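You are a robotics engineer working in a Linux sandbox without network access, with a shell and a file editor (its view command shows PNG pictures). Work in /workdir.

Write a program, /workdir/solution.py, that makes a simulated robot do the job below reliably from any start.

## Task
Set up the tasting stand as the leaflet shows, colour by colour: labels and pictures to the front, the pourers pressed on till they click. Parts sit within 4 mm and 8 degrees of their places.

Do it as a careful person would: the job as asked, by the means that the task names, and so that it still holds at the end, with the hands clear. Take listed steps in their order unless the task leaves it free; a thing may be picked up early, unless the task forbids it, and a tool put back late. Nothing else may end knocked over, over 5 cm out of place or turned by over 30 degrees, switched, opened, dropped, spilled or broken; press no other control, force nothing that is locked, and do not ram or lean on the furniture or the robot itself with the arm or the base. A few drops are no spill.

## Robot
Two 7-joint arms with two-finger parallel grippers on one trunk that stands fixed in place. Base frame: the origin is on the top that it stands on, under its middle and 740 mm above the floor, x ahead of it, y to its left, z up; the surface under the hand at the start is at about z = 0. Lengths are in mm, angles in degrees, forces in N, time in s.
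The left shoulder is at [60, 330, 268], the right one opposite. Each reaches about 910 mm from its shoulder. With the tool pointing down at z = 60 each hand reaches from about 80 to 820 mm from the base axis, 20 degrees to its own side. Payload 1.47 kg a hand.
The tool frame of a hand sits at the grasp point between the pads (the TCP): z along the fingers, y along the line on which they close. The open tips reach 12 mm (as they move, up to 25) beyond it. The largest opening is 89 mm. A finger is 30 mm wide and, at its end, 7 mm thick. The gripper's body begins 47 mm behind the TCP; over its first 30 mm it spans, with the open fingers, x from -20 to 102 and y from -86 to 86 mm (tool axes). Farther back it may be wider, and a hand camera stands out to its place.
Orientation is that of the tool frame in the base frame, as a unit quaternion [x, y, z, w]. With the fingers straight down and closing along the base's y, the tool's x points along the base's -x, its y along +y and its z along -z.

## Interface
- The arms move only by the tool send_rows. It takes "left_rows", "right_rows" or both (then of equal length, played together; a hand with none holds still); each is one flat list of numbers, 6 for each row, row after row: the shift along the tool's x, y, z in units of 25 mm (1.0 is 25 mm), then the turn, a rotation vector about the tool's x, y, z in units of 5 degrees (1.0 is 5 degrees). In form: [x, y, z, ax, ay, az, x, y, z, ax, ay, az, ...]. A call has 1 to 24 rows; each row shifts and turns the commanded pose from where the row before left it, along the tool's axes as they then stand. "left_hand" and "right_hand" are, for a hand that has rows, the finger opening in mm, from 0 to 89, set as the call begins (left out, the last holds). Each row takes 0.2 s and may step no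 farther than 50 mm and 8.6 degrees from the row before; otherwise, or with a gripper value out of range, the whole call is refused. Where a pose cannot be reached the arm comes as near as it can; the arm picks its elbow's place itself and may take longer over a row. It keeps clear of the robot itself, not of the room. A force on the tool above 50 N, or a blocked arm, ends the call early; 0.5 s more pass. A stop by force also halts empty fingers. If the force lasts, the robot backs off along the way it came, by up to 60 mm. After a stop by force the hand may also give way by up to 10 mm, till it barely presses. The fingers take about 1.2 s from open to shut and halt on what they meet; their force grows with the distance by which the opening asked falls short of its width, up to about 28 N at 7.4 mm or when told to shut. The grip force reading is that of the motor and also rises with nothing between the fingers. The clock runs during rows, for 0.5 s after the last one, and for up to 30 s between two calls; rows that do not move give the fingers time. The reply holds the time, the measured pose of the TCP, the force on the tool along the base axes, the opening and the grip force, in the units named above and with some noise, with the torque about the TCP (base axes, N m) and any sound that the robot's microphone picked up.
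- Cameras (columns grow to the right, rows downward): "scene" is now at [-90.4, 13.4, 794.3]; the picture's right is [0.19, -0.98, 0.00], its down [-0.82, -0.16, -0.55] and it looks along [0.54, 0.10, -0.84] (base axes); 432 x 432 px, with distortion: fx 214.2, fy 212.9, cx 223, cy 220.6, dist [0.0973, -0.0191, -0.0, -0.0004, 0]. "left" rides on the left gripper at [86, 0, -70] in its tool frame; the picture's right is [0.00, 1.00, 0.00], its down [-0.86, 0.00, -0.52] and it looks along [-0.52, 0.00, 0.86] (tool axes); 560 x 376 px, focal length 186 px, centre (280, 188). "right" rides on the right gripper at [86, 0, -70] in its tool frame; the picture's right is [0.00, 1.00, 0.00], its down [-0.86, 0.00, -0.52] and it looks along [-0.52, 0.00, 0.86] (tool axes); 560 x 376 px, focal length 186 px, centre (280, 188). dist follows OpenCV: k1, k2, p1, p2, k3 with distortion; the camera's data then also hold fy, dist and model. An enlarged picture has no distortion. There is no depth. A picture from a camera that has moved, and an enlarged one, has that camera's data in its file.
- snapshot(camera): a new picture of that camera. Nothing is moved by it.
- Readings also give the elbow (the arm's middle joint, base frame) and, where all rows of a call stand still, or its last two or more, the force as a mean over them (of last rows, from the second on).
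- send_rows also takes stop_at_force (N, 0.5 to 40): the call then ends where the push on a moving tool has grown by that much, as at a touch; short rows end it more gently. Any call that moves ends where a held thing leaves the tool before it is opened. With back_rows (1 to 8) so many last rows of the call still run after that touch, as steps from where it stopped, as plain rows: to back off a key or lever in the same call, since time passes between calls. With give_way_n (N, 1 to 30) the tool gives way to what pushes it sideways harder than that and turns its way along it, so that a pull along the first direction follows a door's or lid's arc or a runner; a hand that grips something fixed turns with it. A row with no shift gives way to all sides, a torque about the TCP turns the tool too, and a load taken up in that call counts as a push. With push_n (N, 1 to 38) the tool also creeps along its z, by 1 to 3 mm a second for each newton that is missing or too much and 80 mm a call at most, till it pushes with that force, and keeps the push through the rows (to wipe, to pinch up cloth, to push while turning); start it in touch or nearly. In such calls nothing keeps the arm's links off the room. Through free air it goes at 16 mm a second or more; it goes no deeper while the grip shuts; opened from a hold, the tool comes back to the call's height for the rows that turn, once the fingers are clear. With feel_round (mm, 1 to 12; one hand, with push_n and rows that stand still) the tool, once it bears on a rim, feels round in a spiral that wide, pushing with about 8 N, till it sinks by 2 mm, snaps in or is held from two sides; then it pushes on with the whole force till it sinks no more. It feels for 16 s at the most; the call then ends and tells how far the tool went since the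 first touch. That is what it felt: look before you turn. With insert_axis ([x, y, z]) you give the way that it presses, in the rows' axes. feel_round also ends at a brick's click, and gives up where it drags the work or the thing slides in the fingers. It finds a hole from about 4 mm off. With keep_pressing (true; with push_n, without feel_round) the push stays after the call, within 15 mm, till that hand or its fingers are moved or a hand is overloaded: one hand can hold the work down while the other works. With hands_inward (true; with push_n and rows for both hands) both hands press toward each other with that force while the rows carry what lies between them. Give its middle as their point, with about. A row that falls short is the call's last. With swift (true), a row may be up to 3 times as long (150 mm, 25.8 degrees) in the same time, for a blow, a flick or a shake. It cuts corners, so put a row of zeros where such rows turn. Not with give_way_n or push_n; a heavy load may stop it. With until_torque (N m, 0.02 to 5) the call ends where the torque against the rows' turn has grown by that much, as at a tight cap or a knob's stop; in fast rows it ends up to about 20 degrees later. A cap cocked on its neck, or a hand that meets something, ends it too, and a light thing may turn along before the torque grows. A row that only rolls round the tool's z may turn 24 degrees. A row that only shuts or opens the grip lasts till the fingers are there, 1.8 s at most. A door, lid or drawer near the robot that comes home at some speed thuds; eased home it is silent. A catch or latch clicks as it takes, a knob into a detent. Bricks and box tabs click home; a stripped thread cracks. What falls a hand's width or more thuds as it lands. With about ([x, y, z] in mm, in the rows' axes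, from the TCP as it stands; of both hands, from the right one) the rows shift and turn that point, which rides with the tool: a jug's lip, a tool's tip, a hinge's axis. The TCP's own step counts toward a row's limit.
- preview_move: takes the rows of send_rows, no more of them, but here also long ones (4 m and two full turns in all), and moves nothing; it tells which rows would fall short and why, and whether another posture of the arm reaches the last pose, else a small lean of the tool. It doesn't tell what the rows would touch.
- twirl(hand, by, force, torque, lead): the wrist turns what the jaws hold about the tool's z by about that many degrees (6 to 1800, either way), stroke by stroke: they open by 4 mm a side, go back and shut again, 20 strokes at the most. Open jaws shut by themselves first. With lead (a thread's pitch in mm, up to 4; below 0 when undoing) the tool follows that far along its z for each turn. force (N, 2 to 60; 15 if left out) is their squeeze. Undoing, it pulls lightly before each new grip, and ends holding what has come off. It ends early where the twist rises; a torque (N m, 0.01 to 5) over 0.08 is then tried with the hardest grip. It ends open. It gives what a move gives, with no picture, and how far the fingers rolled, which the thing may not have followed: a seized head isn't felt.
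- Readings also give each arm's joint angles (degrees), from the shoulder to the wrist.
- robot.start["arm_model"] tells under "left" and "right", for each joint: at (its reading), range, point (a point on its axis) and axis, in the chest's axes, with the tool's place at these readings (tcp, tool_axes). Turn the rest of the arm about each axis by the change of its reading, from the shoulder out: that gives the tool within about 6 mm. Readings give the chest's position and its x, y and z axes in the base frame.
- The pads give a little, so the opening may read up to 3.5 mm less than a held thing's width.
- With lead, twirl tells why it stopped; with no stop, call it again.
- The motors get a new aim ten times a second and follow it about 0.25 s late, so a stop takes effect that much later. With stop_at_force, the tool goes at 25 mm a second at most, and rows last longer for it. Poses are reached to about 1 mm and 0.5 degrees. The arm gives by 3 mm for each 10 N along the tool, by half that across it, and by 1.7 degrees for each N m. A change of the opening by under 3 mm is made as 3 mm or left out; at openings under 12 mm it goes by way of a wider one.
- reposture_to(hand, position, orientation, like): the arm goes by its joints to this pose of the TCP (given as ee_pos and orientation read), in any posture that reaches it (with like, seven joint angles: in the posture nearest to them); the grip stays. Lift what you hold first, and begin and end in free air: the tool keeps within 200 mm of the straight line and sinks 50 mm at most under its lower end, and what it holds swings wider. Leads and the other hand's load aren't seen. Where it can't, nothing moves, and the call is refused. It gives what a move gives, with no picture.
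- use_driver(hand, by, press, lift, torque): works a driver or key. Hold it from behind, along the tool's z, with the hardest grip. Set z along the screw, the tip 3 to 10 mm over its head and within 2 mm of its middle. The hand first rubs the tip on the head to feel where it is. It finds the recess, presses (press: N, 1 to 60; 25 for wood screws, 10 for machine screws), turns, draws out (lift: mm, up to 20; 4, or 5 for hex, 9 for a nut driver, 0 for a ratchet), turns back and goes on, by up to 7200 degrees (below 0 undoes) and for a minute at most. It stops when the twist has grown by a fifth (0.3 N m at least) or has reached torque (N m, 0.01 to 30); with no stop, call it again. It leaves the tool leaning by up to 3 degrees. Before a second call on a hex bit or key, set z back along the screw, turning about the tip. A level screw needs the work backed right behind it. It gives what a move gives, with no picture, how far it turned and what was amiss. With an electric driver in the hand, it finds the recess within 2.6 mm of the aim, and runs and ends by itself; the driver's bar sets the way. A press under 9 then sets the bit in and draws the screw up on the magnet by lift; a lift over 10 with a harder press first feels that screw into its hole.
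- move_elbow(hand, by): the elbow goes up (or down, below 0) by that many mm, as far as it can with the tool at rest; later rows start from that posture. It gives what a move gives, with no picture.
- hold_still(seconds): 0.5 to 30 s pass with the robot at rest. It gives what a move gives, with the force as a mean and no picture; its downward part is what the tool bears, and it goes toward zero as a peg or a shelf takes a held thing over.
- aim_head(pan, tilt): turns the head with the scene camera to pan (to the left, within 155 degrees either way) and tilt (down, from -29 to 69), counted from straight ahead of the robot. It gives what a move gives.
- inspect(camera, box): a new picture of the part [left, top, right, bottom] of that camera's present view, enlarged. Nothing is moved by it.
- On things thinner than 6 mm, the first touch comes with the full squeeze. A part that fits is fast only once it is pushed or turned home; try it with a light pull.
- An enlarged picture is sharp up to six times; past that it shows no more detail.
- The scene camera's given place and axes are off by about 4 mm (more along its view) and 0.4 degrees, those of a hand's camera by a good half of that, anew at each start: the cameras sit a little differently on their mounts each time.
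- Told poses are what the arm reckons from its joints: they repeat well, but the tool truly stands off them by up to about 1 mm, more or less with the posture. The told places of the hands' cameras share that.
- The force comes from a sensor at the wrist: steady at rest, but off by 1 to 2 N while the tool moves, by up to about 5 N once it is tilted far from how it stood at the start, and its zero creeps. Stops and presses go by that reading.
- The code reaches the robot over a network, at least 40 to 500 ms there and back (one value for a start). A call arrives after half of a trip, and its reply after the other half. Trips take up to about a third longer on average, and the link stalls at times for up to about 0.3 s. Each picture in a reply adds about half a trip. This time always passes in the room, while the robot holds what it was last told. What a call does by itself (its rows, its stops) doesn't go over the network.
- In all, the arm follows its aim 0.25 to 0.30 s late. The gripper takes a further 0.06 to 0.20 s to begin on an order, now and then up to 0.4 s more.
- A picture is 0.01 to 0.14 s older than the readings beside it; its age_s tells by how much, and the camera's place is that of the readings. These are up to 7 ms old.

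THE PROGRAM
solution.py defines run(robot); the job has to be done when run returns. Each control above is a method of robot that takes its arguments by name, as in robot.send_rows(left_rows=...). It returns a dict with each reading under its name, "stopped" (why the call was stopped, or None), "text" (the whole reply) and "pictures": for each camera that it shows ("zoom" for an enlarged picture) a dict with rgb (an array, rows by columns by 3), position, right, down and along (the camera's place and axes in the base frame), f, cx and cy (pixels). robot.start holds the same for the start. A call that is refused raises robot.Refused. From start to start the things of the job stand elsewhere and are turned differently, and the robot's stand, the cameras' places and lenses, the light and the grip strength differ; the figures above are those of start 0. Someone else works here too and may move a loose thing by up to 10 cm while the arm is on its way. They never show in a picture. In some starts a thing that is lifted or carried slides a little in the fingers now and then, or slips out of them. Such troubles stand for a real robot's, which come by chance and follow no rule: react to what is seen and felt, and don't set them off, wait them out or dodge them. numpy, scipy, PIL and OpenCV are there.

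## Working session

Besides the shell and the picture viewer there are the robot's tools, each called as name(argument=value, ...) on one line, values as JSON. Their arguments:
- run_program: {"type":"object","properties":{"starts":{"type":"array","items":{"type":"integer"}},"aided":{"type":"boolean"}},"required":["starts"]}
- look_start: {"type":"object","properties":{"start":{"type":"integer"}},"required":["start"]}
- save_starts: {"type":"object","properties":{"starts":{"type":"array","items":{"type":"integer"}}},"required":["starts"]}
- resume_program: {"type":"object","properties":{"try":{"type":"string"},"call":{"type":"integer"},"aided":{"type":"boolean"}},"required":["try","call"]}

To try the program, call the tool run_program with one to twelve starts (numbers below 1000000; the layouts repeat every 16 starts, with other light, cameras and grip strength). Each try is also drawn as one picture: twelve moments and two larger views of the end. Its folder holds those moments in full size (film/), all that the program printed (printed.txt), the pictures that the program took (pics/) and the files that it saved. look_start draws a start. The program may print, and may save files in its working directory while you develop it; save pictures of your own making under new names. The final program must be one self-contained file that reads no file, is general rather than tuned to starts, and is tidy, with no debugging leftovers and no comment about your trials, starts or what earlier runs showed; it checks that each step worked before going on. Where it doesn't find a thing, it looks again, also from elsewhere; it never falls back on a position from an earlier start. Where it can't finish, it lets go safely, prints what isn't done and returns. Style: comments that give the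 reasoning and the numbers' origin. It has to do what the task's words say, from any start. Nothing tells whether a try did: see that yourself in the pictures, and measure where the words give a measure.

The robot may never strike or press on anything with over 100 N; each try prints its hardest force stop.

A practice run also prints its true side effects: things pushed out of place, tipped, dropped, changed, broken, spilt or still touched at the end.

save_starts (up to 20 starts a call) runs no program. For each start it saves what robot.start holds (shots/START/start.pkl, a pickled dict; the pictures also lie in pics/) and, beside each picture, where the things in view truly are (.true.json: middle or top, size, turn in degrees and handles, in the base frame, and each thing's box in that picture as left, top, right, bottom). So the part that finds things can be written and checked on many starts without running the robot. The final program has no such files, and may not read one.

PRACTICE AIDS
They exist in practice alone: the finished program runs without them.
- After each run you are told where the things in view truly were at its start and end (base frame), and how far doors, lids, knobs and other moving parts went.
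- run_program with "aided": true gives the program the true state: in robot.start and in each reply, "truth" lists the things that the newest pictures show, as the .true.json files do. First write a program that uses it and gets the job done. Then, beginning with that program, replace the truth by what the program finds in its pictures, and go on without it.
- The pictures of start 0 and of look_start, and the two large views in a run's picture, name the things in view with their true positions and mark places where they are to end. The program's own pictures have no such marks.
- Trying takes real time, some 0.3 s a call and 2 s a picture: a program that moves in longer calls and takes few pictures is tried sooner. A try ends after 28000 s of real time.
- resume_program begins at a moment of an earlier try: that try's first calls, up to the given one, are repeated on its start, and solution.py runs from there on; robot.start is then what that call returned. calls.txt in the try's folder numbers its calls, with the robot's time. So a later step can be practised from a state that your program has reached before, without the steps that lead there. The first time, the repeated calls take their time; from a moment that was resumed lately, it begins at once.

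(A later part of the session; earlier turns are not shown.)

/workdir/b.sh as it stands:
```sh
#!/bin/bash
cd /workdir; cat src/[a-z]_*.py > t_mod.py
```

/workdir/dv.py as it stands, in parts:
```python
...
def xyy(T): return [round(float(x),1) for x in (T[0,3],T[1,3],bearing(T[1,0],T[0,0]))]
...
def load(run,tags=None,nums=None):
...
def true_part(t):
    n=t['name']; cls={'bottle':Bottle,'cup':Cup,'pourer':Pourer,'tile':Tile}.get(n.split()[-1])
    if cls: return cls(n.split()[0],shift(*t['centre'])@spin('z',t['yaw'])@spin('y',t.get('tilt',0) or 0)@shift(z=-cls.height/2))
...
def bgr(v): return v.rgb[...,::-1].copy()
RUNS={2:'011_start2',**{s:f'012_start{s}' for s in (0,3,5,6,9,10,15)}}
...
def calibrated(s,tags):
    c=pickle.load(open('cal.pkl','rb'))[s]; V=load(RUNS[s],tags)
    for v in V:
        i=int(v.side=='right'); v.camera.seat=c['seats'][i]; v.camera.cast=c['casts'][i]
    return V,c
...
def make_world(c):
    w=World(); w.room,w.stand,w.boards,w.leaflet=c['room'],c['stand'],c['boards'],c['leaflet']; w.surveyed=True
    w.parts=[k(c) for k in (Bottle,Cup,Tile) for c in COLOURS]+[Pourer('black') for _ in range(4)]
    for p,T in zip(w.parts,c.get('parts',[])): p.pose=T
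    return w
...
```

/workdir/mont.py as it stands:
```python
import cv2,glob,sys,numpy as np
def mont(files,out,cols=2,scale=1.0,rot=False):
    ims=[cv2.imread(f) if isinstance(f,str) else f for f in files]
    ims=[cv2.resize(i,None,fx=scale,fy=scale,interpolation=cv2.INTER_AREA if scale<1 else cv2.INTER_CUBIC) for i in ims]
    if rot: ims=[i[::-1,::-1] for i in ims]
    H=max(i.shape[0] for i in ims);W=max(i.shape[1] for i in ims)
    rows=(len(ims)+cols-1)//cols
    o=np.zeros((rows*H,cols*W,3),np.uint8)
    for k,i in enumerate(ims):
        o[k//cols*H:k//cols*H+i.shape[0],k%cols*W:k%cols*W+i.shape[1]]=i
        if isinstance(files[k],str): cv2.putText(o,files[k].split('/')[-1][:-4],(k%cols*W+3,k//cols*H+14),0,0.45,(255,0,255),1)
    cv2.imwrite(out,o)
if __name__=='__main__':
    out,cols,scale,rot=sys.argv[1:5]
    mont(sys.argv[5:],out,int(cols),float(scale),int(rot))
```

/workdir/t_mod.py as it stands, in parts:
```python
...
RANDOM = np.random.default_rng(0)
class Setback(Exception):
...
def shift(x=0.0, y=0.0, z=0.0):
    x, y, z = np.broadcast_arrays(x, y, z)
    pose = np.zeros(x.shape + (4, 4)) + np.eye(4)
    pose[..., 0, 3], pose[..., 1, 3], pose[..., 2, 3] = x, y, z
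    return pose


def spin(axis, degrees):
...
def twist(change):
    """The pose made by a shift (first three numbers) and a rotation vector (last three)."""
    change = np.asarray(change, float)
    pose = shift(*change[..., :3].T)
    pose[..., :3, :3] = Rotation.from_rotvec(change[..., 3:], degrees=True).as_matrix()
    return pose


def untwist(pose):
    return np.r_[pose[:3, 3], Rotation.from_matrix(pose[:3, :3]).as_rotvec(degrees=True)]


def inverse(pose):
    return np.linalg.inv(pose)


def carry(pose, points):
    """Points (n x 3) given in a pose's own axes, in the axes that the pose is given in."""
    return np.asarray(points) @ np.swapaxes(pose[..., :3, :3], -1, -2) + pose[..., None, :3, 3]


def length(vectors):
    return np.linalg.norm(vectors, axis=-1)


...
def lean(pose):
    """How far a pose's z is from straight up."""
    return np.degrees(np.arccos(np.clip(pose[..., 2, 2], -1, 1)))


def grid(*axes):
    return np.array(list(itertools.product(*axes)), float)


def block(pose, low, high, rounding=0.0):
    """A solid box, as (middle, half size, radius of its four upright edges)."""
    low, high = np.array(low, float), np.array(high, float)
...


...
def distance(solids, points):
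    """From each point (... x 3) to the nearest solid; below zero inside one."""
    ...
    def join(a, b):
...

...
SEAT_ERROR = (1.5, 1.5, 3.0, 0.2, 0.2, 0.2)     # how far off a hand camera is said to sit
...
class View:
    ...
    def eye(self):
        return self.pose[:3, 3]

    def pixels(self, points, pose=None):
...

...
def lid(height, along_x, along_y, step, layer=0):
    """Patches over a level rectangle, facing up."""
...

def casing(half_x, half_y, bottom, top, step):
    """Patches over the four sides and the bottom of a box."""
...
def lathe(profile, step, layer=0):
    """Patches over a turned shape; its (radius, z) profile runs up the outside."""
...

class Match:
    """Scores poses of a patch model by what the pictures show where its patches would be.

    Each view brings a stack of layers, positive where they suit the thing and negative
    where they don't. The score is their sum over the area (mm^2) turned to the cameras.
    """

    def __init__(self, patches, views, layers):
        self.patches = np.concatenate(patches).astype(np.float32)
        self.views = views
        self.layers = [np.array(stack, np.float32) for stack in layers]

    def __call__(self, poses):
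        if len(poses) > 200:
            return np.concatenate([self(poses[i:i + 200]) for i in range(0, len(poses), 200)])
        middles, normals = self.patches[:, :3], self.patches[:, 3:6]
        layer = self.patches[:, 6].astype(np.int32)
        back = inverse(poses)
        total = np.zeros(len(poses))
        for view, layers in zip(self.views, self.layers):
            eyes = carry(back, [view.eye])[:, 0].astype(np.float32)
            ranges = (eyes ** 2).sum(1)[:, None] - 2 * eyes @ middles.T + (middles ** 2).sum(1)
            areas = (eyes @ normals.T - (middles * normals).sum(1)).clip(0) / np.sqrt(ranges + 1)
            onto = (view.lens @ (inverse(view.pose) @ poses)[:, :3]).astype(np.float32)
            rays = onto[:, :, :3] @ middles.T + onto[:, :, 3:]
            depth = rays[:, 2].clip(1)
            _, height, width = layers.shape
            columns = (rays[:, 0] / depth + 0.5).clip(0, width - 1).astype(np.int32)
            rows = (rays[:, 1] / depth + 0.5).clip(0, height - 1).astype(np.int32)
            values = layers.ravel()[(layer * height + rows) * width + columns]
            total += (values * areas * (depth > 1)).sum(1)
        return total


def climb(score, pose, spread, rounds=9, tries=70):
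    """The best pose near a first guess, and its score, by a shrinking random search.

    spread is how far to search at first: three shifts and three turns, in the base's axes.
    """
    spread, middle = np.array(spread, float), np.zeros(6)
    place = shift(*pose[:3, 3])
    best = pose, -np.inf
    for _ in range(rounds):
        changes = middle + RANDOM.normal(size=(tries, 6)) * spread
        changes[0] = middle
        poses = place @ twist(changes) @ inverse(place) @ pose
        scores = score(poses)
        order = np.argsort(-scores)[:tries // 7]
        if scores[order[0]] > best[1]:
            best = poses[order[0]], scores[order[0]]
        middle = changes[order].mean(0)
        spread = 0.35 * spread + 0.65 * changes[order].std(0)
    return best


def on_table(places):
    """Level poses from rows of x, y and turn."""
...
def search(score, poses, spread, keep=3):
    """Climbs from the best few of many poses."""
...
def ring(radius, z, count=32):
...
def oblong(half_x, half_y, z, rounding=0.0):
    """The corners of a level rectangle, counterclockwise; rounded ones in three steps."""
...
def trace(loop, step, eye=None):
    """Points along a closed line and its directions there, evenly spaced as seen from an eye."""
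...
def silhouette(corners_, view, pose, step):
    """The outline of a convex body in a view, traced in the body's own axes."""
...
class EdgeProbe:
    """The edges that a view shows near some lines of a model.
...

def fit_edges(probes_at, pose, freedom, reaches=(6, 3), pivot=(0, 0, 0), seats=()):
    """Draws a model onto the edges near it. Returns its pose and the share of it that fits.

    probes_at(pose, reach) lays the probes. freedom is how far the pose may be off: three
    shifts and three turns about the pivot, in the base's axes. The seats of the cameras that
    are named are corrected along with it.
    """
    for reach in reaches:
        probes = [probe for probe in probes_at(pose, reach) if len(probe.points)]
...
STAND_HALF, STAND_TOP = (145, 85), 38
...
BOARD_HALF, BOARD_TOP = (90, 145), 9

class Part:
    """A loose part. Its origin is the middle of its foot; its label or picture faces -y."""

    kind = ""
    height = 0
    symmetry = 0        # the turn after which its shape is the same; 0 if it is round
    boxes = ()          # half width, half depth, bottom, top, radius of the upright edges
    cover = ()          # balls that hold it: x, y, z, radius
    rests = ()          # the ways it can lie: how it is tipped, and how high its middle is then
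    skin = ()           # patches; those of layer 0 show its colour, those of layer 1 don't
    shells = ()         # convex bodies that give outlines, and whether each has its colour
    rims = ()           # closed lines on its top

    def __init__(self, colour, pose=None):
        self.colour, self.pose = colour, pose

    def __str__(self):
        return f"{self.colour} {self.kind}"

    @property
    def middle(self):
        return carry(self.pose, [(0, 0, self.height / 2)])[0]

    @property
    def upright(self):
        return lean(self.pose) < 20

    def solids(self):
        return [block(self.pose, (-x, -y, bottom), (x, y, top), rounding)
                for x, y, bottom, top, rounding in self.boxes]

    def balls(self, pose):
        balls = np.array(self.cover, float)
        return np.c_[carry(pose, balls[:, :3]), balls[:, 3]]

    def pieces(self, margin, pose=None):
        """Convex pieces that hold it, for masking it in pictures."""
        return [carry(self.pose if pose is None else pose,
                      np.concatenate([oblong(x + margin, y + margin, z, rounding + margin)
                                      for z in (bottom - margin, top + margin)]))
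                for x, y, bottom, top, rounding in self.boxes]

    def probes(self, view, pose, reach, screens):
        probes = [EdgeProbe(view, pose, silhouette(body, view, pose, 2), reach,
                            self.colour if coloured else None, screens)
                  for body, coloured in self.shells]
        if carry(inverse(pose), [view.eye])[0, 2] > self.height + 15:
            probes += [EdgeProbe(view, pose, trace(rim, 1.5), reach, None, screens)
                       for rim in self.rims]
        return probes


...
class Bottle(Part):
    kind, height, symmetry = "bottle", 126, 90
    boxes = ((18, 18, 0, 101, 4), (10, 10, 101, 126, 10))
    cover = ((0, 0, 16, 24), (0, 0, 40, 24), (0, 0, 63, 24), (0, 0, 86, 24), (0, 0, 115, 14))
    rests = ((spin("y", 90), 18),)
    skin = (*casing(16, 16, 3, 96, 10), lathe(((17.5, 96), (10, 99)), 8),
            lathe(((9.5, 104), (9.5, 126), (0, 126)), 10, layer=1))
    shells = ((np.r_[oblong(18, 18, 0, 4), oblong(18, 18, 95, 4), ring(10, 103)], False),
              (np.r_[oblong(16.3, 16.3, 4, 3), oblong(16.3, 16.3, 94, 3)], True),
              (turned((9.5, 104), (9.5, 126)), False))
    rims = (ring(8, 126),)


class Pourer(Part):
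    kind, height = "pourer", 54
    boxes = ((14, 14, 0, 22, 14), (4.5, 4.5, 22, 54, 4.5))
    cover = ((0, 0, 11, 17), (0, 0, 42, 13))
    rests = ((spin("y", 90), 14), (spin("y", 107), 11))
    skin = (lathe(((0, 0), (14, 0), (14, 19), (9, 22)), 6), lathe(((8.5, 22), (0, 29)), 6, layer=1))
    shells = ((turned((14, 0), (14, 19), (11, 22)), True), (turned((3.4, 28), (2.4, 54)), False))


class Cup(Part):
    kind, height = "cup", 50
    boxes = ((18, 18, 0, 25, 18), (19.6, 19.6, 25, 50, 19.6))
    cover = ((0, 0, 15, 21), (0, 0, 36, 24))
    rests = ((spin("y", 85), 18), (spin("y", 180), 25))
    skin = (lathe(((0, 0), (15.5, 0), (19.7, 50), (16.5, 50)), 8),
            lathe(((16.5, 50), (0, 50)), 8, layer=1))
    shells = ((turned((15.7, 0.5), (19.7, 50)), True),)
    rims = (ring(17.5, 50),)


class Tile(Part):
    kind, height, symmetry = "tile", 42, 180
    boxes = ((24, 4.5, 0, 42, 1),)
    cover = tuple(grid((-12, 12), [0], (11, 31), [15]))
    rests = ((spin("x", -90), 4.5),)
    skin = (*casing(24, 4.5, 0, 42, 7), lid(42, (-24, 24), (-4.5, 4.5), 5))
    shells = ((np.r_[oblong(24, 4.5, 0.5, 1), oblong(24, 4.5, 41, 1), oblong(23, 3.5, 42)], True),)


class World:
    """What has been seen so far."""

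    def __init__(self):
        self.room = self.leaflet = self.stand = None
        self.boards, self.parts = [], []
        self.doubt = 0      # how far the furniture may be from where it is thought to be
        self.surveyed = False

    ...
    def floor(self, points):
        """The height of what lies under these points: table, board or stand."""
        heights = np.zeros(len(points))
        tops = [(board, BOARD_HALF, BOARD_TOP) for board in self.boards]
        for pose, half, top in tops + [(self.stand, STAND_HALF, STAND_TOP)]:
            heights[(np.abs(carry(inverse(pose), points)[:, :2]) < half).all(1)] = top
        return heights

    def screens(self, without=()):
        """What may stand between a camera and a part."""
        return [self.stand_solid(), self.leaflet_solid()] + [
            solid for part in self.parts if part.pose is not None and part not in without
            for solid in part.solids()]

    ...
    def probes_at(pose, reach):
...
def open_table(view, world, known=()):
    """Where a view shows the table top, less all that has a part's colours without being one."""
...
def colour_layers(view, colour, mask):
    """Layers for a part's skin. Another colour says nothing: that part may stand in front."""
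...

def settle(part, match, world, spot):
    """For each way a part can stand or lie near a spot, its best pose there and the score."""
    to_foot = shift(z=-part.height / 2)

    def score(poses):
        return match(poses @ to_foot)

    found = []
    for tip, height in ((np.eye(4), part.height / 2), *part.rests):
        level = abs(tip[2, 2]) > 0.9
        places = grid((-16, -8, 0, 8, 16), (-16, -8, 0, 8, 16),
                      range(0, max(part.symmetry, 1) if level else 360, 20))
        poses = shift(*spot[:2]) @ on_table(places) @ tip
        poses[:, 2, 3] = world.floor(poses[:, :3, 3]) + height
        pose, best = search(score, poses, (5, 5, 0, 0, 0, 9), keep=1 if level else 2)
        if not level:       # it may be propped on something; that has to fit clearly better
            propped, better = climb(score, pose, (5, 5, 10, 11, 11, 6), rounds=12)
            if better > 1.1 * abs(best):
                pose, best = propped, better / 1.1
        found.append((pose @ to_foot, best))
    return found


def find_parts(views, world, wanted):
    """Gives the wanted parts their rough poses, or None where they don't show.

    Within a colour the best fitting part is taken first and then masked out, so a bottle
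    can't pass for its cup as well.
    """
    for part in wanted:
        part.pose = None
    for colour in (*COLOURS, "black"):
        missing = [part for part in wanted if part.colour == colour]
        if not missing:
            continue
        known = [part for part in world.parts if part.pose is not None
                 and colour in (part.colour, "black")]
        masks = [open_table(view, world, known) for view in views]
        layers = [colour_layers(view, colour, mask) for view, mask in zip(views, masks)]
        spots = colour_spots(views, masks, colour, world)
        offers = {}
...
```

View /workdir/v/a.png

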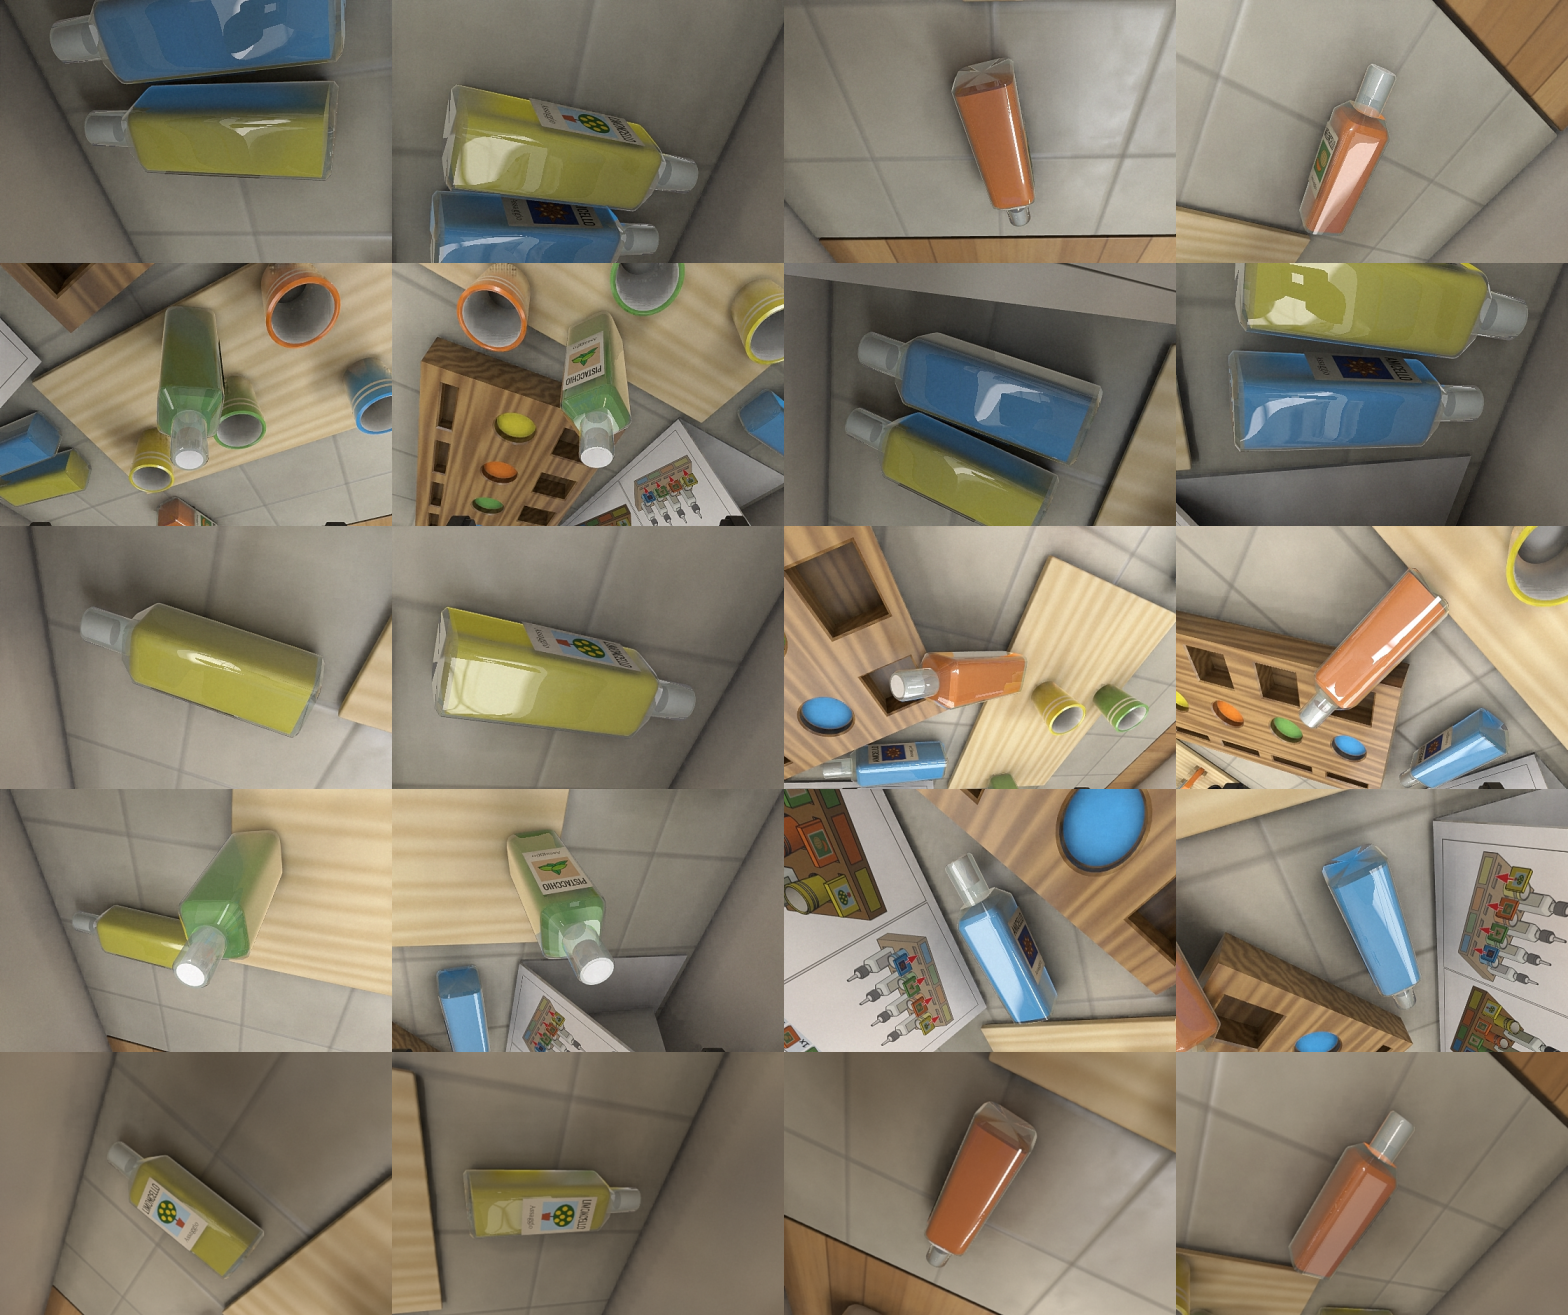

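```bash
cd /workdir && cat > t3.py <<'EOF'
from dv import *
import sys
def groups(kind,runs=RUNS):
    for s in runs:
        V,c=calibrated(s,[kind]); w=make_world(c); w.parts=[]
        G={}
        for v in V: G.setdefault(v.tag,[]).append(v)
        for tag,W in G.items():
            if len(W)<2: continue
            x,y=map(float,tag.split()[-2:])
            t=min((t for t in W[-1].truth.values() if t['name'].endswith(kind)),key=lambda t:length(np.array(t['centre'][:2])-(x,y)))
            yield s,W,w,t
def overlay(v,part,pose):
    im=bgr(v)
    for body,c in part.shells:
        P=v.pixels(carry(pose,silhouette(body,v,pose,2)[:,:3]))
        for p in P: cv2.circle(im,np.int32(p*8),6,(255,0,255),-1,cv2.LINE_AA,3)
    return im
if __name__=='__main__':
    kind=sys.argv[1]; out=[]; ims=[]
    for s,W,w,t in groups(kind):
        p=true_part(t); t0=time.time()
        masks=[open_table(v,w) for v in W]
        m=Match(p.skin,W,[colour_layers(v,p.colour,k) for v,k in zip(W,masks)])
        c=settle(p,m,w,np.array(t['centre'])+RANDOM.normal(size=3)*3)
        pose,sc=max(c,key=lambda f:f[1]); cands=[pose]
        if lean(pose)>20 and kind=='bottle': cands.append(pose@shift(z=100)@spin('y',180))
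        res=[]
        for q in cands:
            fr=(5,5,1,0,0,8) if lean(q)<20 else (5,5,3,4,4,8)
            res.append(fit_edges(lambda q,r:[pr for v in W for pr in p.probes(v,q,r,w.screens())],q,fr,(6,3,2),(0,0,p.height/2)))
        q,f=max(res,key=lambda r:r[1]); p.pose=q
        print(s,p,'tilt',t['tilt'],'%.0f'%lean(q),'coarse',np.round(carry(pose,[(0,0,p.height/2)])[0]-t['centre'],1),'fine',np.round(p.middle-t['centre'],1),'yaw %.1f'%((xyy(q)[2]-t['yaw']+45)%90-45),[round(r[1],2) for r in res],'%.1fs'%(time.time()-t0))
        out.append((s,W[0].tag,q)); ims+=[overlay(v,p,q) for v in W]
    pickle.dump(out,open(f'fit_{kind}.pkl','wb')); mont(ims[:12],'v/a.png',3,0.9)
EOF
./b.sh; python3 t3.py bottle
```

```text
2 yellow bottle tilt 0 92 coarse [ -0.4  -7.9 -22.4] fine [ -6.   -8.2 -20.1] yaw 35.4 [np.float64(0.26), np.float64(0.25)] 0.2s
2 orange bottle tilt 0 90 coarse [  2.6  -3.5 -54. ] fine [  6.8  19.4 -57.2] yaw 17.2 [np.float64(0.15), np.float64(0.2)] 0.1s
2 green bottle tilt 90 89 coarse [-3.6  1.9  0. ] fine [-0.8  0.4 -0.8] yaw 2.1 [np.float64(0.51), np.float64(0.47)] 0.2s
2 blue bottle tilt 0 109 coarse [ 12.  -21.7 -34.1] fine [ 20.9   1.2 -42.9] yaw -33.1 [np.float64(0.2), np.float64(0.2)] 0.1s
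0 yellow bottle tilt 90 90 coarse [-0.5 -2.3  0. ] fine [ 0.3 -1.2 -1. ] yaw -9.4 [np.float64(0.58), np.float64(0.5)] 0.1s
0 orange bottle tilt 90 91 coarse [ 5.2 -1.4 -5.2] fine [-0.1  0.1 -1.7] yaw -16.7 [np.float64(0.57), np.float64(0.5)] 0.1s
0 green bottle tilt 0 0 coarse [ 1.1 -0.5  0. ] fine [-0.3 -0.7 -1.2] yaw -1.1 [np.float64(0.48)] 0.1s
0 blue bottle tilt 90 90 coarse [ 1.5 -0.3  0. ] fine [ 0.2 -0.1 -1. ] yaw -43.4 [np.float64(0.62), np.float64(0.52)] 0.1s
3 yellow bottle tilt 90 89 coarse [ -4.6 -25.6  -9.4] fine [-0.7 -0.2 -1.9] yaw 20.0 [np.float64(0.47), np.float64(0.48)] 0.1s
3 orange bottle tilt 0 0 coarse [-0.1  1.6  0. ] fine [-0.4 -0.2 -1.3] yaw 6.6 [np.float64(0.32)] 0.1s
3 green bottle tilt 0 99 coarse [ 13.6  14.  -21.3] fine [ 14.3 -13.1 -26.2] yaw 10.6 [np.float64(0.17), np.float64(0.17)] 0.1s
3 blue bottle tilt 90 90 coarse [1.3 1.8 0. ] fine [-0.5  0.5 -1.3] yaw -12.1 [np.float64(0.56), np.float64(0.49)] 0.1s
5 yellow bottle tilt 90 90 coarse [-0.5  2.7  0. ] fine [ 0.1 -0.1 -1.1] yaw -9.9 [np.float64(0.55), np.float64(0.45)] 0.1s
5 orange bottle tilt 63 69 coarse [  3.5  25.4 -19.4] fine [ 1.4 -1.8 -8.2] yaw 35.9 [np.float64(0.44), np.float64(0.49)] 0.1s
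5 green bottle tilt 0 90 coarse [ 18.7  23.4 -26.3] fine [ 21.8  -1.8 -26.9] yaw -7.6 [np.float64(0.2), np.float64(0.2)] 0.1s
5 blue bottle tilt 90 90 coarse [1.7 0.7 0. ] fine [ 0.  -0.8 -1. ] yaw -1.2 [np.float64(0.49), np.float64(0.48)] 0.1s
6 yellow bottle tilt 0 92 coarse [  2.6  16.2 -35.3] fine [ 24.1   0.7 -41.5] yaw -26.8 [np.float64(0.22), np.float64(0.24)] 0.1s
6 orange bottle tilt 90 90 coarse [ 2.3 -0.9  0. ] fine [ 1.3 -1.4 -0.8] yaw 2.7 [np.float64(0.53), np.float64(0.5)] 0.1s
6 green bottle tilt 0 94 coarse [ 16.1  -9.  -24.7] fine [ 11.6  17.  -23. ] yaw 20.5 [np.float64(0.2), np.float64(0.21)] 0.1s
6 blue bottle tilt 90 87 coarse [ 0.1 -1.3 -2.5] fine [ 0.1 -1.5 -3.4] yaw -11.2 [np.float64(0.47), np.float64(0.4)] 0.1s
9 yellow bottle tilt 90 89 coarse [-3.  4.  0.] fine [-0.6 -0.4 -2.2] yaw 23.6 [np.float64(0.52), np.float64(0.42)] 0.1s
9 orange bottle tilt 90 90 coarse [ 1.7 -1.5  0. ] fine [ 0.6 -0.5 -1.1] yaw 8.9 [np.float64(0.56), np.float64(0.5)] 0.1s
9 green bottle tilt 0 98 coarse [ 14.1  17.8 -25.3] fine [ 11.5  -8.7 -25.4] yaw -3.6 [np.float64(0.17), np.float64(0.18)] 0.1s
9 blue bottle tilt 90 90 coarse [1.9 3.5 0. ] fine [-1.   1.  -0.5] yaw 2.7 [np.float64(0.59), np.float64(0.57)] 0.1s
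10 yellow bottle tilt 0 89 coarse [ 14.6 -14.5 -54. ] fine [ 16.3 -14.8 -55. ] yaw 33.2 [np.float64(0.16), np.float64(0.16)] 0.1s
10 orange bottle tilt 0 0 coarse [-0.5 -1.1  0. ] fine [-0.2 -0.4 -0.8] yaw 5.7 [np.float64(0.42)] 0.1s
10 green bottle tilt 90 84 coarse [ 1.7  0.6 -8.7] fine [ 1.4 -0.2 -6.3] yaw -27.9 [np.float64(0.44), np.float64(0.4)] 0.1s
10 blue bottle tilt 0 94 coarse [ -5.1 -14.8 -27.2] fine [  6.6   9.3 -26.7] yaw 24.4 [np.float64(0.18), np.float64(0.19)] 0.1s
15 yellow bottle tilt 0 0 coarse [0.8 3.8 0. ] fine [ 0.1  0.3 -0.8] yaw 5.5 [np.float64(0.44)] 0.1s
15 orange bottle tilt 61 90 coarse [  6.   18.4 -35. ] fine [  6.3 -10.5 -35.5] yaw 1.4 [np.float64(0.34), np.float64(0.39)] 0.1s
15 green bottle tilt 90 90 coarse [ 1.5 -1.5  0. ] fine [ 0.4 -0.4 -1.4] yaw 11.3 [np.float64(0.56), np.float64(0.51)] 0.1s
15 blue bottle tilt 90 90 coarse [ 1.5 -0.3  0. ] fine [ 0.4 -0.4 -1.8] yaw -22.3 [np.float64(0.61), np.float64(0.51)] 0.1s
```

View /workdir/v/a.png

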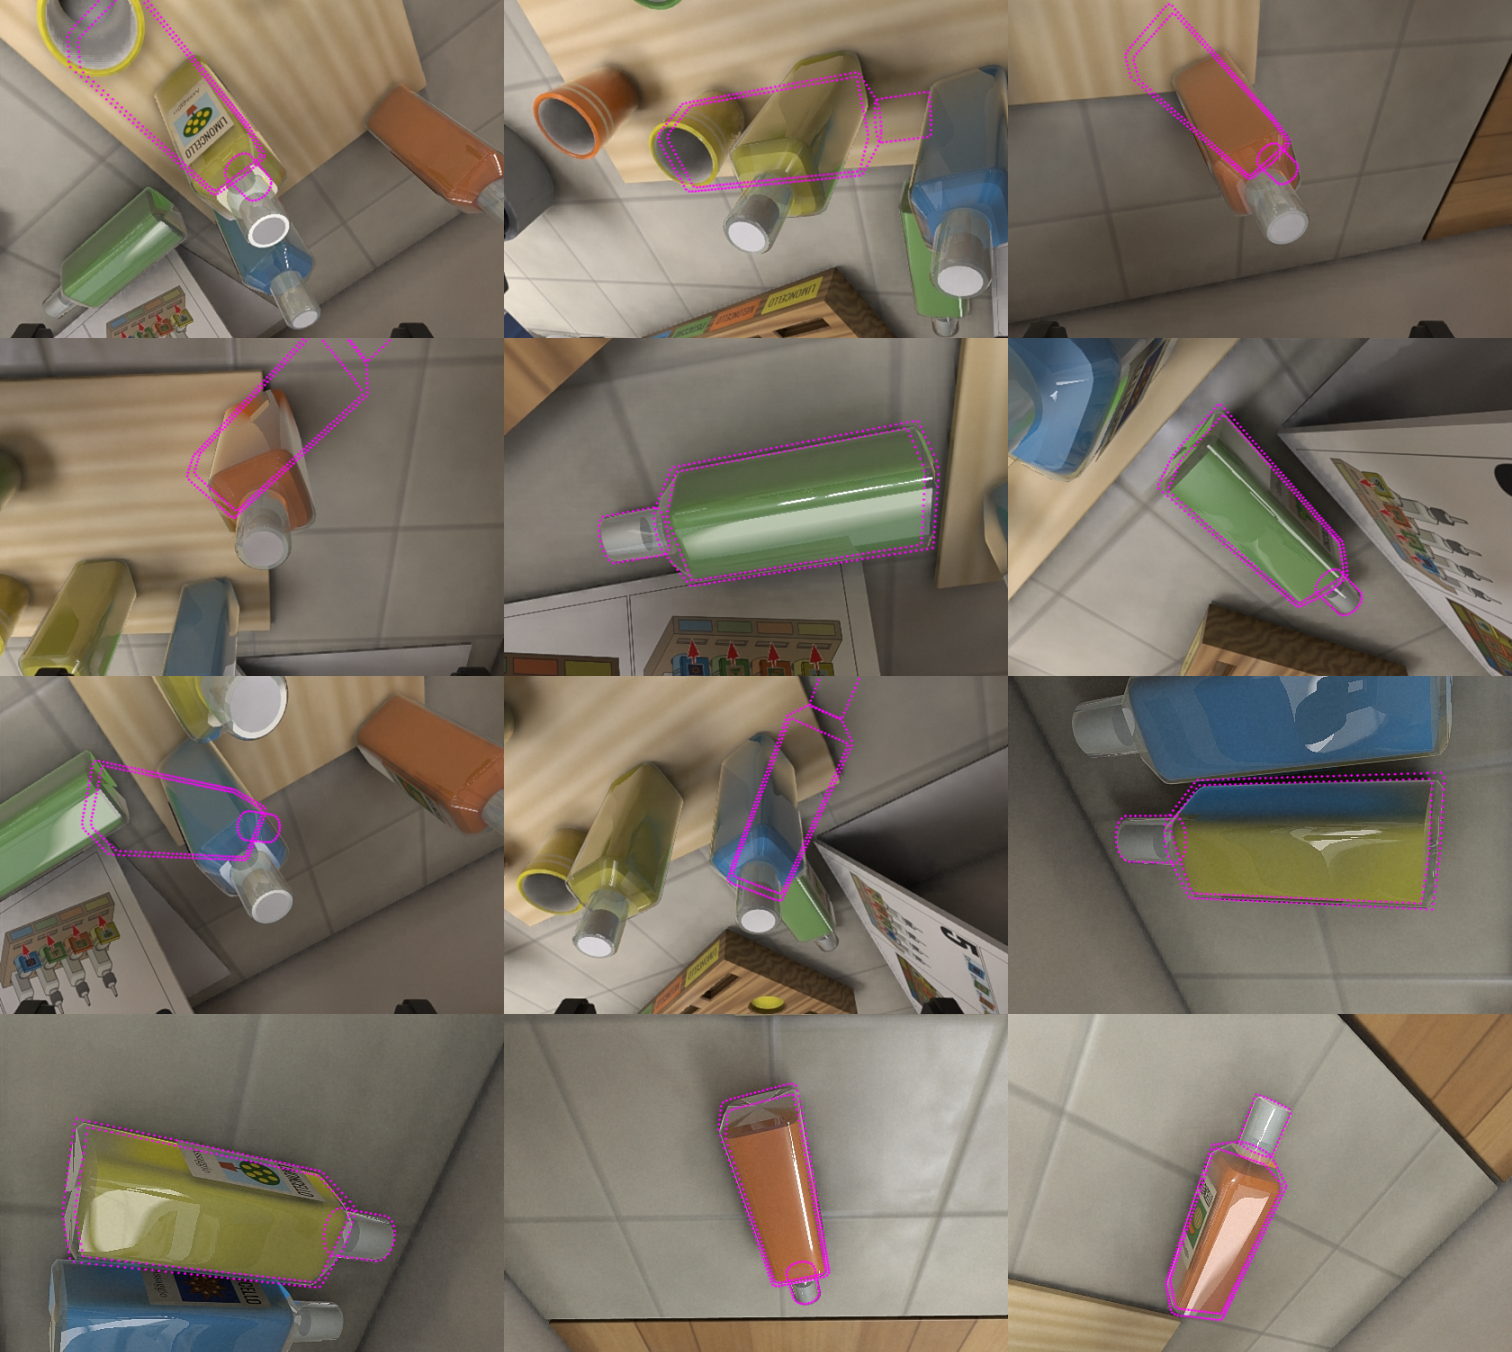

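```bash
cd /workdir && python3 - <<'EOF'
import re
def sub(f,a,b):
    s=open(f).read(); assert s.count(a)==1,(f,a,s.count(a)); open(f,'w').write(s.replace(a,b))
open('ed.py','w').write('''
def sub(f,a,b):
    f='src/'+f+'.py' if '.' not in f else f
    s=open(f).read(); assert s.count(a)==1,(f,a,s.count(a)); open(f,'w').write(s.replace(a,b))
def between(f,a,b,new):
    """replace from the start of a up to (not including) b; b=None: to the end"""
    f='src/'+f+'.py' if '.' not in f else f
    s=open(f).read(); assert s.count(a)==1,(f,a,s.count(a)); i=s.index(a); j=len(s) if b is None else s.index(b,i+1)
    open(f,'w').write(s[:i]+new+s[j:])
''')
from ed import *
between('c_view','class Match:','def climb','''class Match:
    """Scores poses of a patch model by what the pictures show where its patches would be.

    Each view brings a stack of layers, positive where they suit the thing and negative
    where they don't. The score is their sum over what the model covers in the pictures,
    in mm^2 as seen at the table's distance. A glossy face mirrors its surroundings at a
    slant, so it then counts less against the pose.
    """

    def __init__(self, patches, views, layers, glossy=False):
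        self.patches = np.concatenate(patches).astype(np.float32)
        self.views, self.glossy = views, glossy
        self.layers = [np.asarray(stack, np.float32) for stack in layers]

    def __call__(self, poses):
        if len(poses) > 200:
            return np.concatenate([self(poses[i:i + 200]) for i in range(0, len(poses), 200)])
        middles, normals = self.patches[:, :3], self.patches[:, 3:6]
        layer = self.patches[:, 6].astype(np.int32)
        back = inverse(poses)
        ground = carry(poses, [middles.mean(0)])[:, 0] * (1, 1, 0)
        total = np.zeros(len(poses))
        for view, layers in zip(self.views, self.layers):
            eyes = carry(back, [view.eye])[:, 0].astype(np.float32)
            squares = (eyes ** 2).sum(1)[:, None] - 2 * eyes @ middles.T + (middles ** 2).sum(1)
            squares = squares.clip(50 ** 2)
            areas = (eyes @ normals.T - (middles * normals).sum(1)).clip(0) / np.sqrt(squares)
            onto = (view.lens @ (inverse(view.pose) @ poses)[:, :3]).astype(np.float32)
            rays = onto[:, :, :3] @ middles.T + onto[:, :, 3:]
            depth = rays[:, 2].clip(1)
            _, height, width = layers.shape
            columns = (rays[:, 0] / depth + 0.5).clip(0, width - 1).astype(np.int32)
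            rows = (rays[:, 1] / depth + 0.5).clip(0, height - 1).astype(np.int32)
            values = layers.ravel()[(layer * height + rows) * width + columns]
            if self.glossy:
                values = np.maximum(values, values * areas / length(normals))
            total += (values * areas * (depth > 1) / squares).sum(1) * length(ground - view.eye) ** 2
        return total


''')
between('c_view','def fit_edges',None,'''def fit_edges(probes_at, pose, freedom, reaches=(6, 3), pivot=np.eye(4), seats=()):
    """Draws a model onto the edges near it. Returns its pose and the share of it that fits.

    probes_at(pose, reach) lays the probes. freedom is how far the pose may be off: three
    shifts and three turns of the pivot, a frame that is given in the model's axes. The seats
    of the cameras that are named are corrected along with it.
    """
    first = pose @ pivot
    for reach in reaches:
        probes = [probe for probe in probes_at(pose, reach) if len(probe.points)]
        if not probes:
            return pose, 0.0
        frame = pose @ pivot
        levers = np.concatenate([
            np.hstack([probe.levers(frame)] + [-probe.levers(probe.view.pose)
                                               * (probe.view.camera is camera) for camera in seats])
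            for probe in probes])
        spreads = np.r_[freedom, SEAT_ERROR * len(seats)] + 1e-4
        so_far = np.concatenate([untwist(inverse(first) @ frame)]
                                + [untwist(camera.seat) for camera in seats])
        strength = np.concatenate([probe.strength for probe in probes])
        pixel = np.concatenate([probe.pixel for probe in probes])
        offsets, change = probes[0].offsets, np.zeros(len(spreads))
        # Each point is drawn to the edges near it, within a width that narrows step by step.
        for width in np.geomspace(reach / 2.5, 0.45, 14):
            widths = np.maximum(width, 0.8 * pixel)
            pulls = strength * np.exp(-((offsets - (levers @ change)[:, None]) / widths) ** 2 / 2)
            fitting = pulls.max(1)
            # Neighbouring points err alike, so ten of them count as one.
            pulls /= (pulls.sum(1, keepdims=True) + 0.3) * 10 * widths ** 2
            change = np.linalg.solve((levers.T * pulls.sum(1)) @ levers + np.diag(spreads ** -2),
                                     levers.T @ (pulls @ offsets) - so_far / spreads ** 2)
        pose = frame @ twist(change[:6]) @ inverse(pivot)
        for camera, correction in zip(seats, change[6:].reshape(-1, 6)):
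            camera.seat = camera.seat @ twist(correction)
    # A short outline, such as a bottle's neck, tells nearly as much as a long one.
    counts = [len(probe.points) for probe in probes]
    return pose, np.average(fitting, weights=1 / (np.repeat(counts, counts) + 15))


''')
between('d_world','class Part:','class World:','''class Part:
    """A loose part. Its origin is the middle of its foot; its label or picture faces -y."""

    kind = ""
    height = 0
    symmetry = 0        # the turn after which its shape is the same; 0 if it is round
    boxes = ()          # half width, half depth, bottom, top, radius of the upright edges
    cover = ()          # balls that hold it: x, y, z, radius
    rests = ()          # how it is tipped in the ways that it can lie
    skin = ()           # patches; those of layer 0 show its colour, those of layer 1 don't
    shells = ()         # convex bodies that give outlines, and whether each has its colour
    rims = ()           # closed lines on its top

    def __init__(self, colour, pose=None):
        self.colour, self.pose = colour, pose

    def __str__(self):
        return f"{self.colour} {self.kind}"

    @property
    def middle(self):
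        return carry(self.pose, [(0, 0, self.height / 2)])[0]

    @property
    def upright(self):
        return lean(self.pose) < 20

    def solids(self, margin=0.0, pose=None):
        return [block(self.pose if pose is None else pose, np.array([-x, -y, bottom]) - margin,
                      np.array([x, y, top]) + margin, max(rounding + margin, 0))
                for x, y, bottom, top, rounding in self.boxes]

    def balls(self, pose):
        balls = np.array(self.cover, float)
        return np.c_[carry(pose, balls[:, :3]), balls[:, 3]]

    def pieces(self, margin, pose=None):
        """Convex pieces that hold it, for masking it in pictures."""
        return [carry(self.pose if pose is None else pose,
                      np.concatenate([oblong(x + margin, y + margin, z, max(rounding + margin, 0))
                                      for z in (bottom - margin, top + margin)]))
                for x, y, bottom, top, rounding in self.boxes]

    def lowered(self, poses, floor):
        """The poses, each at the height at which the part touches what is under it."""
        spine = np.concatenate([grid([0], [0], np.linspace(bottom, top, 7), [radius])
                                for _, radius, bottom, top, _ in self.boxes])
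        points = carry(poses, spine[:, :3])
        lowest = points[..., 2] - spine[:, 3] * np.sin(np.radians(lean(poses)))[..., None]
        return shift(z=(floor(points) - lowest).max(-1)) @ poses

    def probes(self, view, pose, reach, screens):
        screens = screens + self.solids(-4, pose)[:1]
        probes = [EdgeProbe(view, pose, silhouette(body, view, pose, 2), reach,
                            self.colour if coloured else None, screens)
                  for body, coloured in self.shells]
        if carry(inverse(pose), [view.eye])[0, 2] > self.height + 15:
            probes += [EdgeProbe(view, pose, trace(rim, 1.5), reach, None, screens)
                       for rim in self.rims]
        return probes


def turned(*profile):
    return np.concatenate([ring(radius, z) for radius, z in profile])


class Bottle(Part):
    kind, height, symmetry = "bottle", 126, 90
    boxes = ((18, 18, 0, 101, 4), (10, 10, 101, 126, 10))
    cover = ((0, 0, 16, 24), (0, 0, 40, 24), (0, 0, 63, 24), (0, 0, 86, 24), (0, 0, 115, 14))
    rests = (spin("y", 90), spin("y", 62))      # flat, and with its shoulder on the stand
    skin = (*casing(16, 16, 3, 96, 10), lathe(((17.5, 96), (10, 99)), 8),
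            lathe(((9.5, 104), (9.5, 126), (0, 126)), 10, layer=1))
    shells = ((np.r_[oblong(18, 18, 0, 4), oblong(18, 18, 95, 4), ring(10, 103)], False),
              (np.r_[oblong(16.3, 16.3, 4, 3), oblong(16.3, 16.3, 94, 3)], True),
              (turned((9.5, 104), (9.5, 126)), False))
    rims = (ring(8, 126),)


class Pourer(Part):
    kind, height = "pourer", 54
    boxes = ((14, 14, 0, 22, 14), (4.5, 4.5, 22, 54, 4.5))
    cover = ((0, 0, 11, 17), (0, 0, 42, 13))
    rests = (spin("y", 90), spin("y", 107))     # on its cap alone, and on the spout's tip too
    skin = (lathe(((0, 0), (14, 0), (14, 19), (9, 22)), 6), lathe(((8.5, 22), (0, 29)), 6, layer=1))
    shells = ((turned((14, 0), (14, 19), (11, 22)), True), (turned((3.4, 28), (2.4, 54)), False))


class Cup(Part):
    kind, height = "cup", 50
    boxes = ((18, 18, 0, 25, 18), (19.6, 19.6, 25, 50, 19.6))
    cover = ((0, 0, 15, 21), (0, 0, 36, 24))
    rests = (spin("y", 85), spin("y", 180))
    skin = (lathe(((0, 0), (15.5, 0), (19.7, 50), (16.5, 50)), 8),
            lathe(((16.5, 50), (0, 50)), 8, layer=1))
    shells = ((turned((15.7, 0.5), (19.7, 50)), True),)
    rims = (ring(17.5, 50),)


class Tile(Part):
    kind, height, symmetry = "tile", 42, 180
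    boxes = ((24, 4.5, 0, 42, 1),)
    cover = tuple(grid((-12, 12), [0], (11, 31), [15]))
    rests = (spin("x", -90),)
    skin = (*casing(24, 4.5, 0, 42, 7), lid(42, (-24, 24), (-4.5, 4.5), 5))
    shells = ((np.r_[oblong(24, 4.5, 0.5, 1), oblong(24, 4.5, 41, 1), oblong(23, 3.5, 42)], True),)


''')
between('d_world','        heights = np.zeros(len(points))','    def screens','''        heights = np.zeros(points.shape[:-1])
        tops = [(board, BOARD_HALF, BOARD_TOP) for board in self.boards]
        for pose, half, top in tops + [(self.stand, STAND_HALF, STAND_TOP)]:
            heights[(np.abs(carry(inverse(pose), points)[..., :2]) < half).all(-1)] = top
        return heights

''')
between('e_find','def settle','def find_parts','''def settle(part, match, world, spot):
    """For each way a part can stand or lie near a spot, the pose that suits its colour best."""
    def resting(middles):
        return part.lowered(middles @ shift(z=-part.height / 2), world.floor)

    found = []
    for tip in (np.eye(4), *part.rests):
        level = abs(tip[2, 2]) > 0.9
        places = grid((-16, -8, 0, 8, 16), (-16, -8, 0, 8, 16),
                      range(0, max(part.symmetry, 1) if level else 360, 20))
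        middle, _ = search(lambda middles: match(resting(middles)),
                           shift(*spot[:2]) @ on_table(places) @ tip,
                           (5, 5, 0, 0, 0, 9), keep=1 if level else 2)
        found.append(resting(middle))
    return found


def fit_part(part, views, pose, screens, freedom=None, reaches=(6, 3, 2), axes=np.eye(4)):
    """A part's exact pose near a rough one, from its outlines, and the share of them that fits."""
    if freedom is None:
        freedom = (6, 6, 1, 0, 0, 12) if lean(pose) < 1 else (6, 6, 4, 6, 6, 12)
    pivot = shift(z=part.height / 2)
    pivot[:3, :3] = pose[:3, :3].T @ axes[:3, :3]
    return fit_edges(lambda pose, reach: [probe for view in views
                                          for probe in part.probes(view, pose, reach, screens)],
                     pose, freedom, reaches, pivot)


def pin_down(part, views, world, spot):
    """The poses that close views allow for a part near a spot, each with its merit."""
    masks = [open_table(view, world) for view in views]
    match = Match(part.skin, views, [colour_layers(view, part.colour, mask)
                                     for view, mask in zip(views, masks)], glossy=True)
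    guesses = settle(part, match, world, spot)
    # Colour alone hardly tells which end is which, nor how a square body is turned.
    end_over_end = shift(z=part.skin_top) @ spin("y", 180)
    guesses += [part.lowered(guess @ end_over_end, world.floor)
                for guess in guesses if abs(lean(guess) - 90) < 6]
    if part.symmetry == 90:
        guesses += list(guesses[0] @ spin("z", (-30, -15, 15, 30, 45)))
    fits = [fit_part(part, views, guess, world.screens([part])) for guess in guesses]
    colours = match(np.array([pose for pose, _ in fits]))
    return [(pose, share, colour / colours.max()) for (pose, share), colour in zip(fits, colours)]


''')
for k,t in (('"bottle", 126, 90',100),('"pourer", 54',21),('"cup", 50',50),('"tile", 42, 180',42)):
    sub('d_world',k+'\n',k+'\n    skin_top = %d\n'%t)
between('t3.py',"        masks=[open","        out.append",'''        res=sorted(pin_down(p,W,w,np.array(t['centre'])+RANDOM.normal(size=3)*3),key=lambda r:-r[1]-0.3*r[2])
        q=p.pose=res[0][0]; oth=[r for r in res if length(r[0][:3,3]-q[:3,3])>8 or r[0][:3,2]@q[:3,2]<0.9][:1]
        print(s,p,t['tilt'],'%.0f'%lean(q),np.round(p.middle-t['centre'],1),'yaw %.1f'%((xyy(q)[2]-t['yaw']+45)%90-45) if p.upright and p.symmetry else '',' '.join('%.2f/%.2f'%r[1:] for r in res[:1]+oth))
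''')
EOF
./b.sh; time python3 t3.py bottle
```

```text
2 yellow bottle 0 0 [-0.1 -0.4 -0.8] yaw -6.8 0.50/0.97 0.26/0.80
2 orange bottle 0 0 [ 0.5  2.6 -7.5] yaw 3.0 0.36/0.94 0.17/0.68
2 green bottle 90 89 [-0.9  0.4 -0.8]  0.55/1.00 0.44/0.98
2 blue bottle 0 0 [ 0.4  0.5 -0.6] yaw -0.2 0.47/1.00 0.23/0.53
0 yellow bottle 90 90 [ 0.3 -1.2 -1. ]  0.61/1.00 0.44/0.96
0 orange bottle 90 90 [-0.6  0.3 -1.1]  0.66/1.00 0.48/0.97
0 green bottle 0 0 [-0.4 -0.8 -0.8] yaw -0.9 0.53/1.00 0.26/0.99
0 blue bottle 90 90 [ 0.2 -0.  -1.1]  0.64/1.00 0.44/0.94
3 yellow bottle 90 89 [-1.  -2.8 -1.9]  0.51/1.00 0.45/0.93
3 orange bottle 0 0 [-0.5 -0.3 -0.9] yaw 4.3 0.37/1.00 0.18/0.59
3 green bottle 0 0 [-0.4 -0.1 -0.5] yaw 0.8 0.43/1.00 0.18/0.77
3 blue bottle 90 90 [-0.4  0.5 -1.4]  0.63/1.00 0.45/0.93
5 yellow bottle 90 90 [ 0.2 -0.1 -1.1]  0.60/1.00 0.40/0.95
5 orange bottle 63 61 [-1.5 -1.2 -1.8]  0.50/0.91 0.30/1.00
5 green bottle 0 0 [-0.2 -0.2 -0.8] yaw 5.6 0.45/1.00 0.17/0.81
5 blue bottle 90 90 [ 0.1  1.  -1.5]  0.52/0.97 0.47/1.00
6 yellow bottle 0 0 [ 1.1 -0.3 -0.5] yaw -8.9 0.42/1.00 0.21/0.87
6 orange bottle 90 90 [ 1.3 -1.6 -0.7]  0.56/1.00 0.48/0.98
6 green bottle 0 0 [-0.5 -0.2 -0.6] yaw 24.7 0.44/0.98 0.22/0.81
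6 blue bottle 90 89 [-0.8 -0.1 -1.3]  0.58/1.00 0.39/0.90
9 yellow bottle 90 89 [-0.6 -0.3 -2.2]  0.52/1.00 0.36/1.00
9 orange bottle 90 90 [ 0.4 -0.8 -1. ]  0.59/1.00 0.44/0.99
9 green bottle 0 0 [ 0.1 -0.1 -0.8] yaw 2.9 0.42/0.90 0.17/0.73
9 blue bottle 90 90 [-1.1  1.6 -0.3]  0.62/1.00 0.61/0.98
10 yellow bottle 0 0 [-0.   0.2 -0.5] yaw -12.8 0.43/1.00 0.15/0.61
10 orange bottle 0 0 [-0.  -0.4 -0.6] yaw 6.7 0.48/0.98 0.24/0.55
10 green bottle 90 92 [-0.5  0.3 -0.6]  0.57/1.00 0.43/0.97
10 blue bottle 0 0 [-1.   0.  -0.1] yaw 16.1 0.43/1.00 0.20/0.49
15 yellow bottle 0 0 [ 0.   0.4 -0.4] yaw 5.5 0.48/0.99 0.19/0.69
15 orange bottle 61 60 [ 0.6 -0.9 -1.7]  0.55/1.00 0.38/0.81
15 green bottle 90 90 [ 0.8 -1.7 -1.8]  0.58/1.00 0.54/0.99
15 blue bottle 90 90 [ 0.4 -0.4 -1.8]  0.64/1.00 0.40/0.95
real	0m20.587s
user	0m20.098s
sys	0m0.245s
```

```bash
cd /workdir && cat > t4.py <<'EOF'
from t3 import *
fits={(s,t):q for s,t,q in pickle.load(open('fit_bottle.pkl','rb'))}
ims=[]
for s,W,w,t in groups('bottle',(6,10)):
    q=fits[s,W[0].tag]; p=true_part(t)
    if t['tilt']==0 and t['name'].split()[0] in ('green','blue','yellow'):
        for v in W:
            im=overlay(v,p,q); c=v.pixels([p.middle+(0,0,15)])[0]
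            ims.append(cv2.getRectSubPix(im,(260,260),tuple(c)))
mont(ims,'v/a.png',4,1.5)
EOF
python3 t4.py
```

```text
(no output)
```

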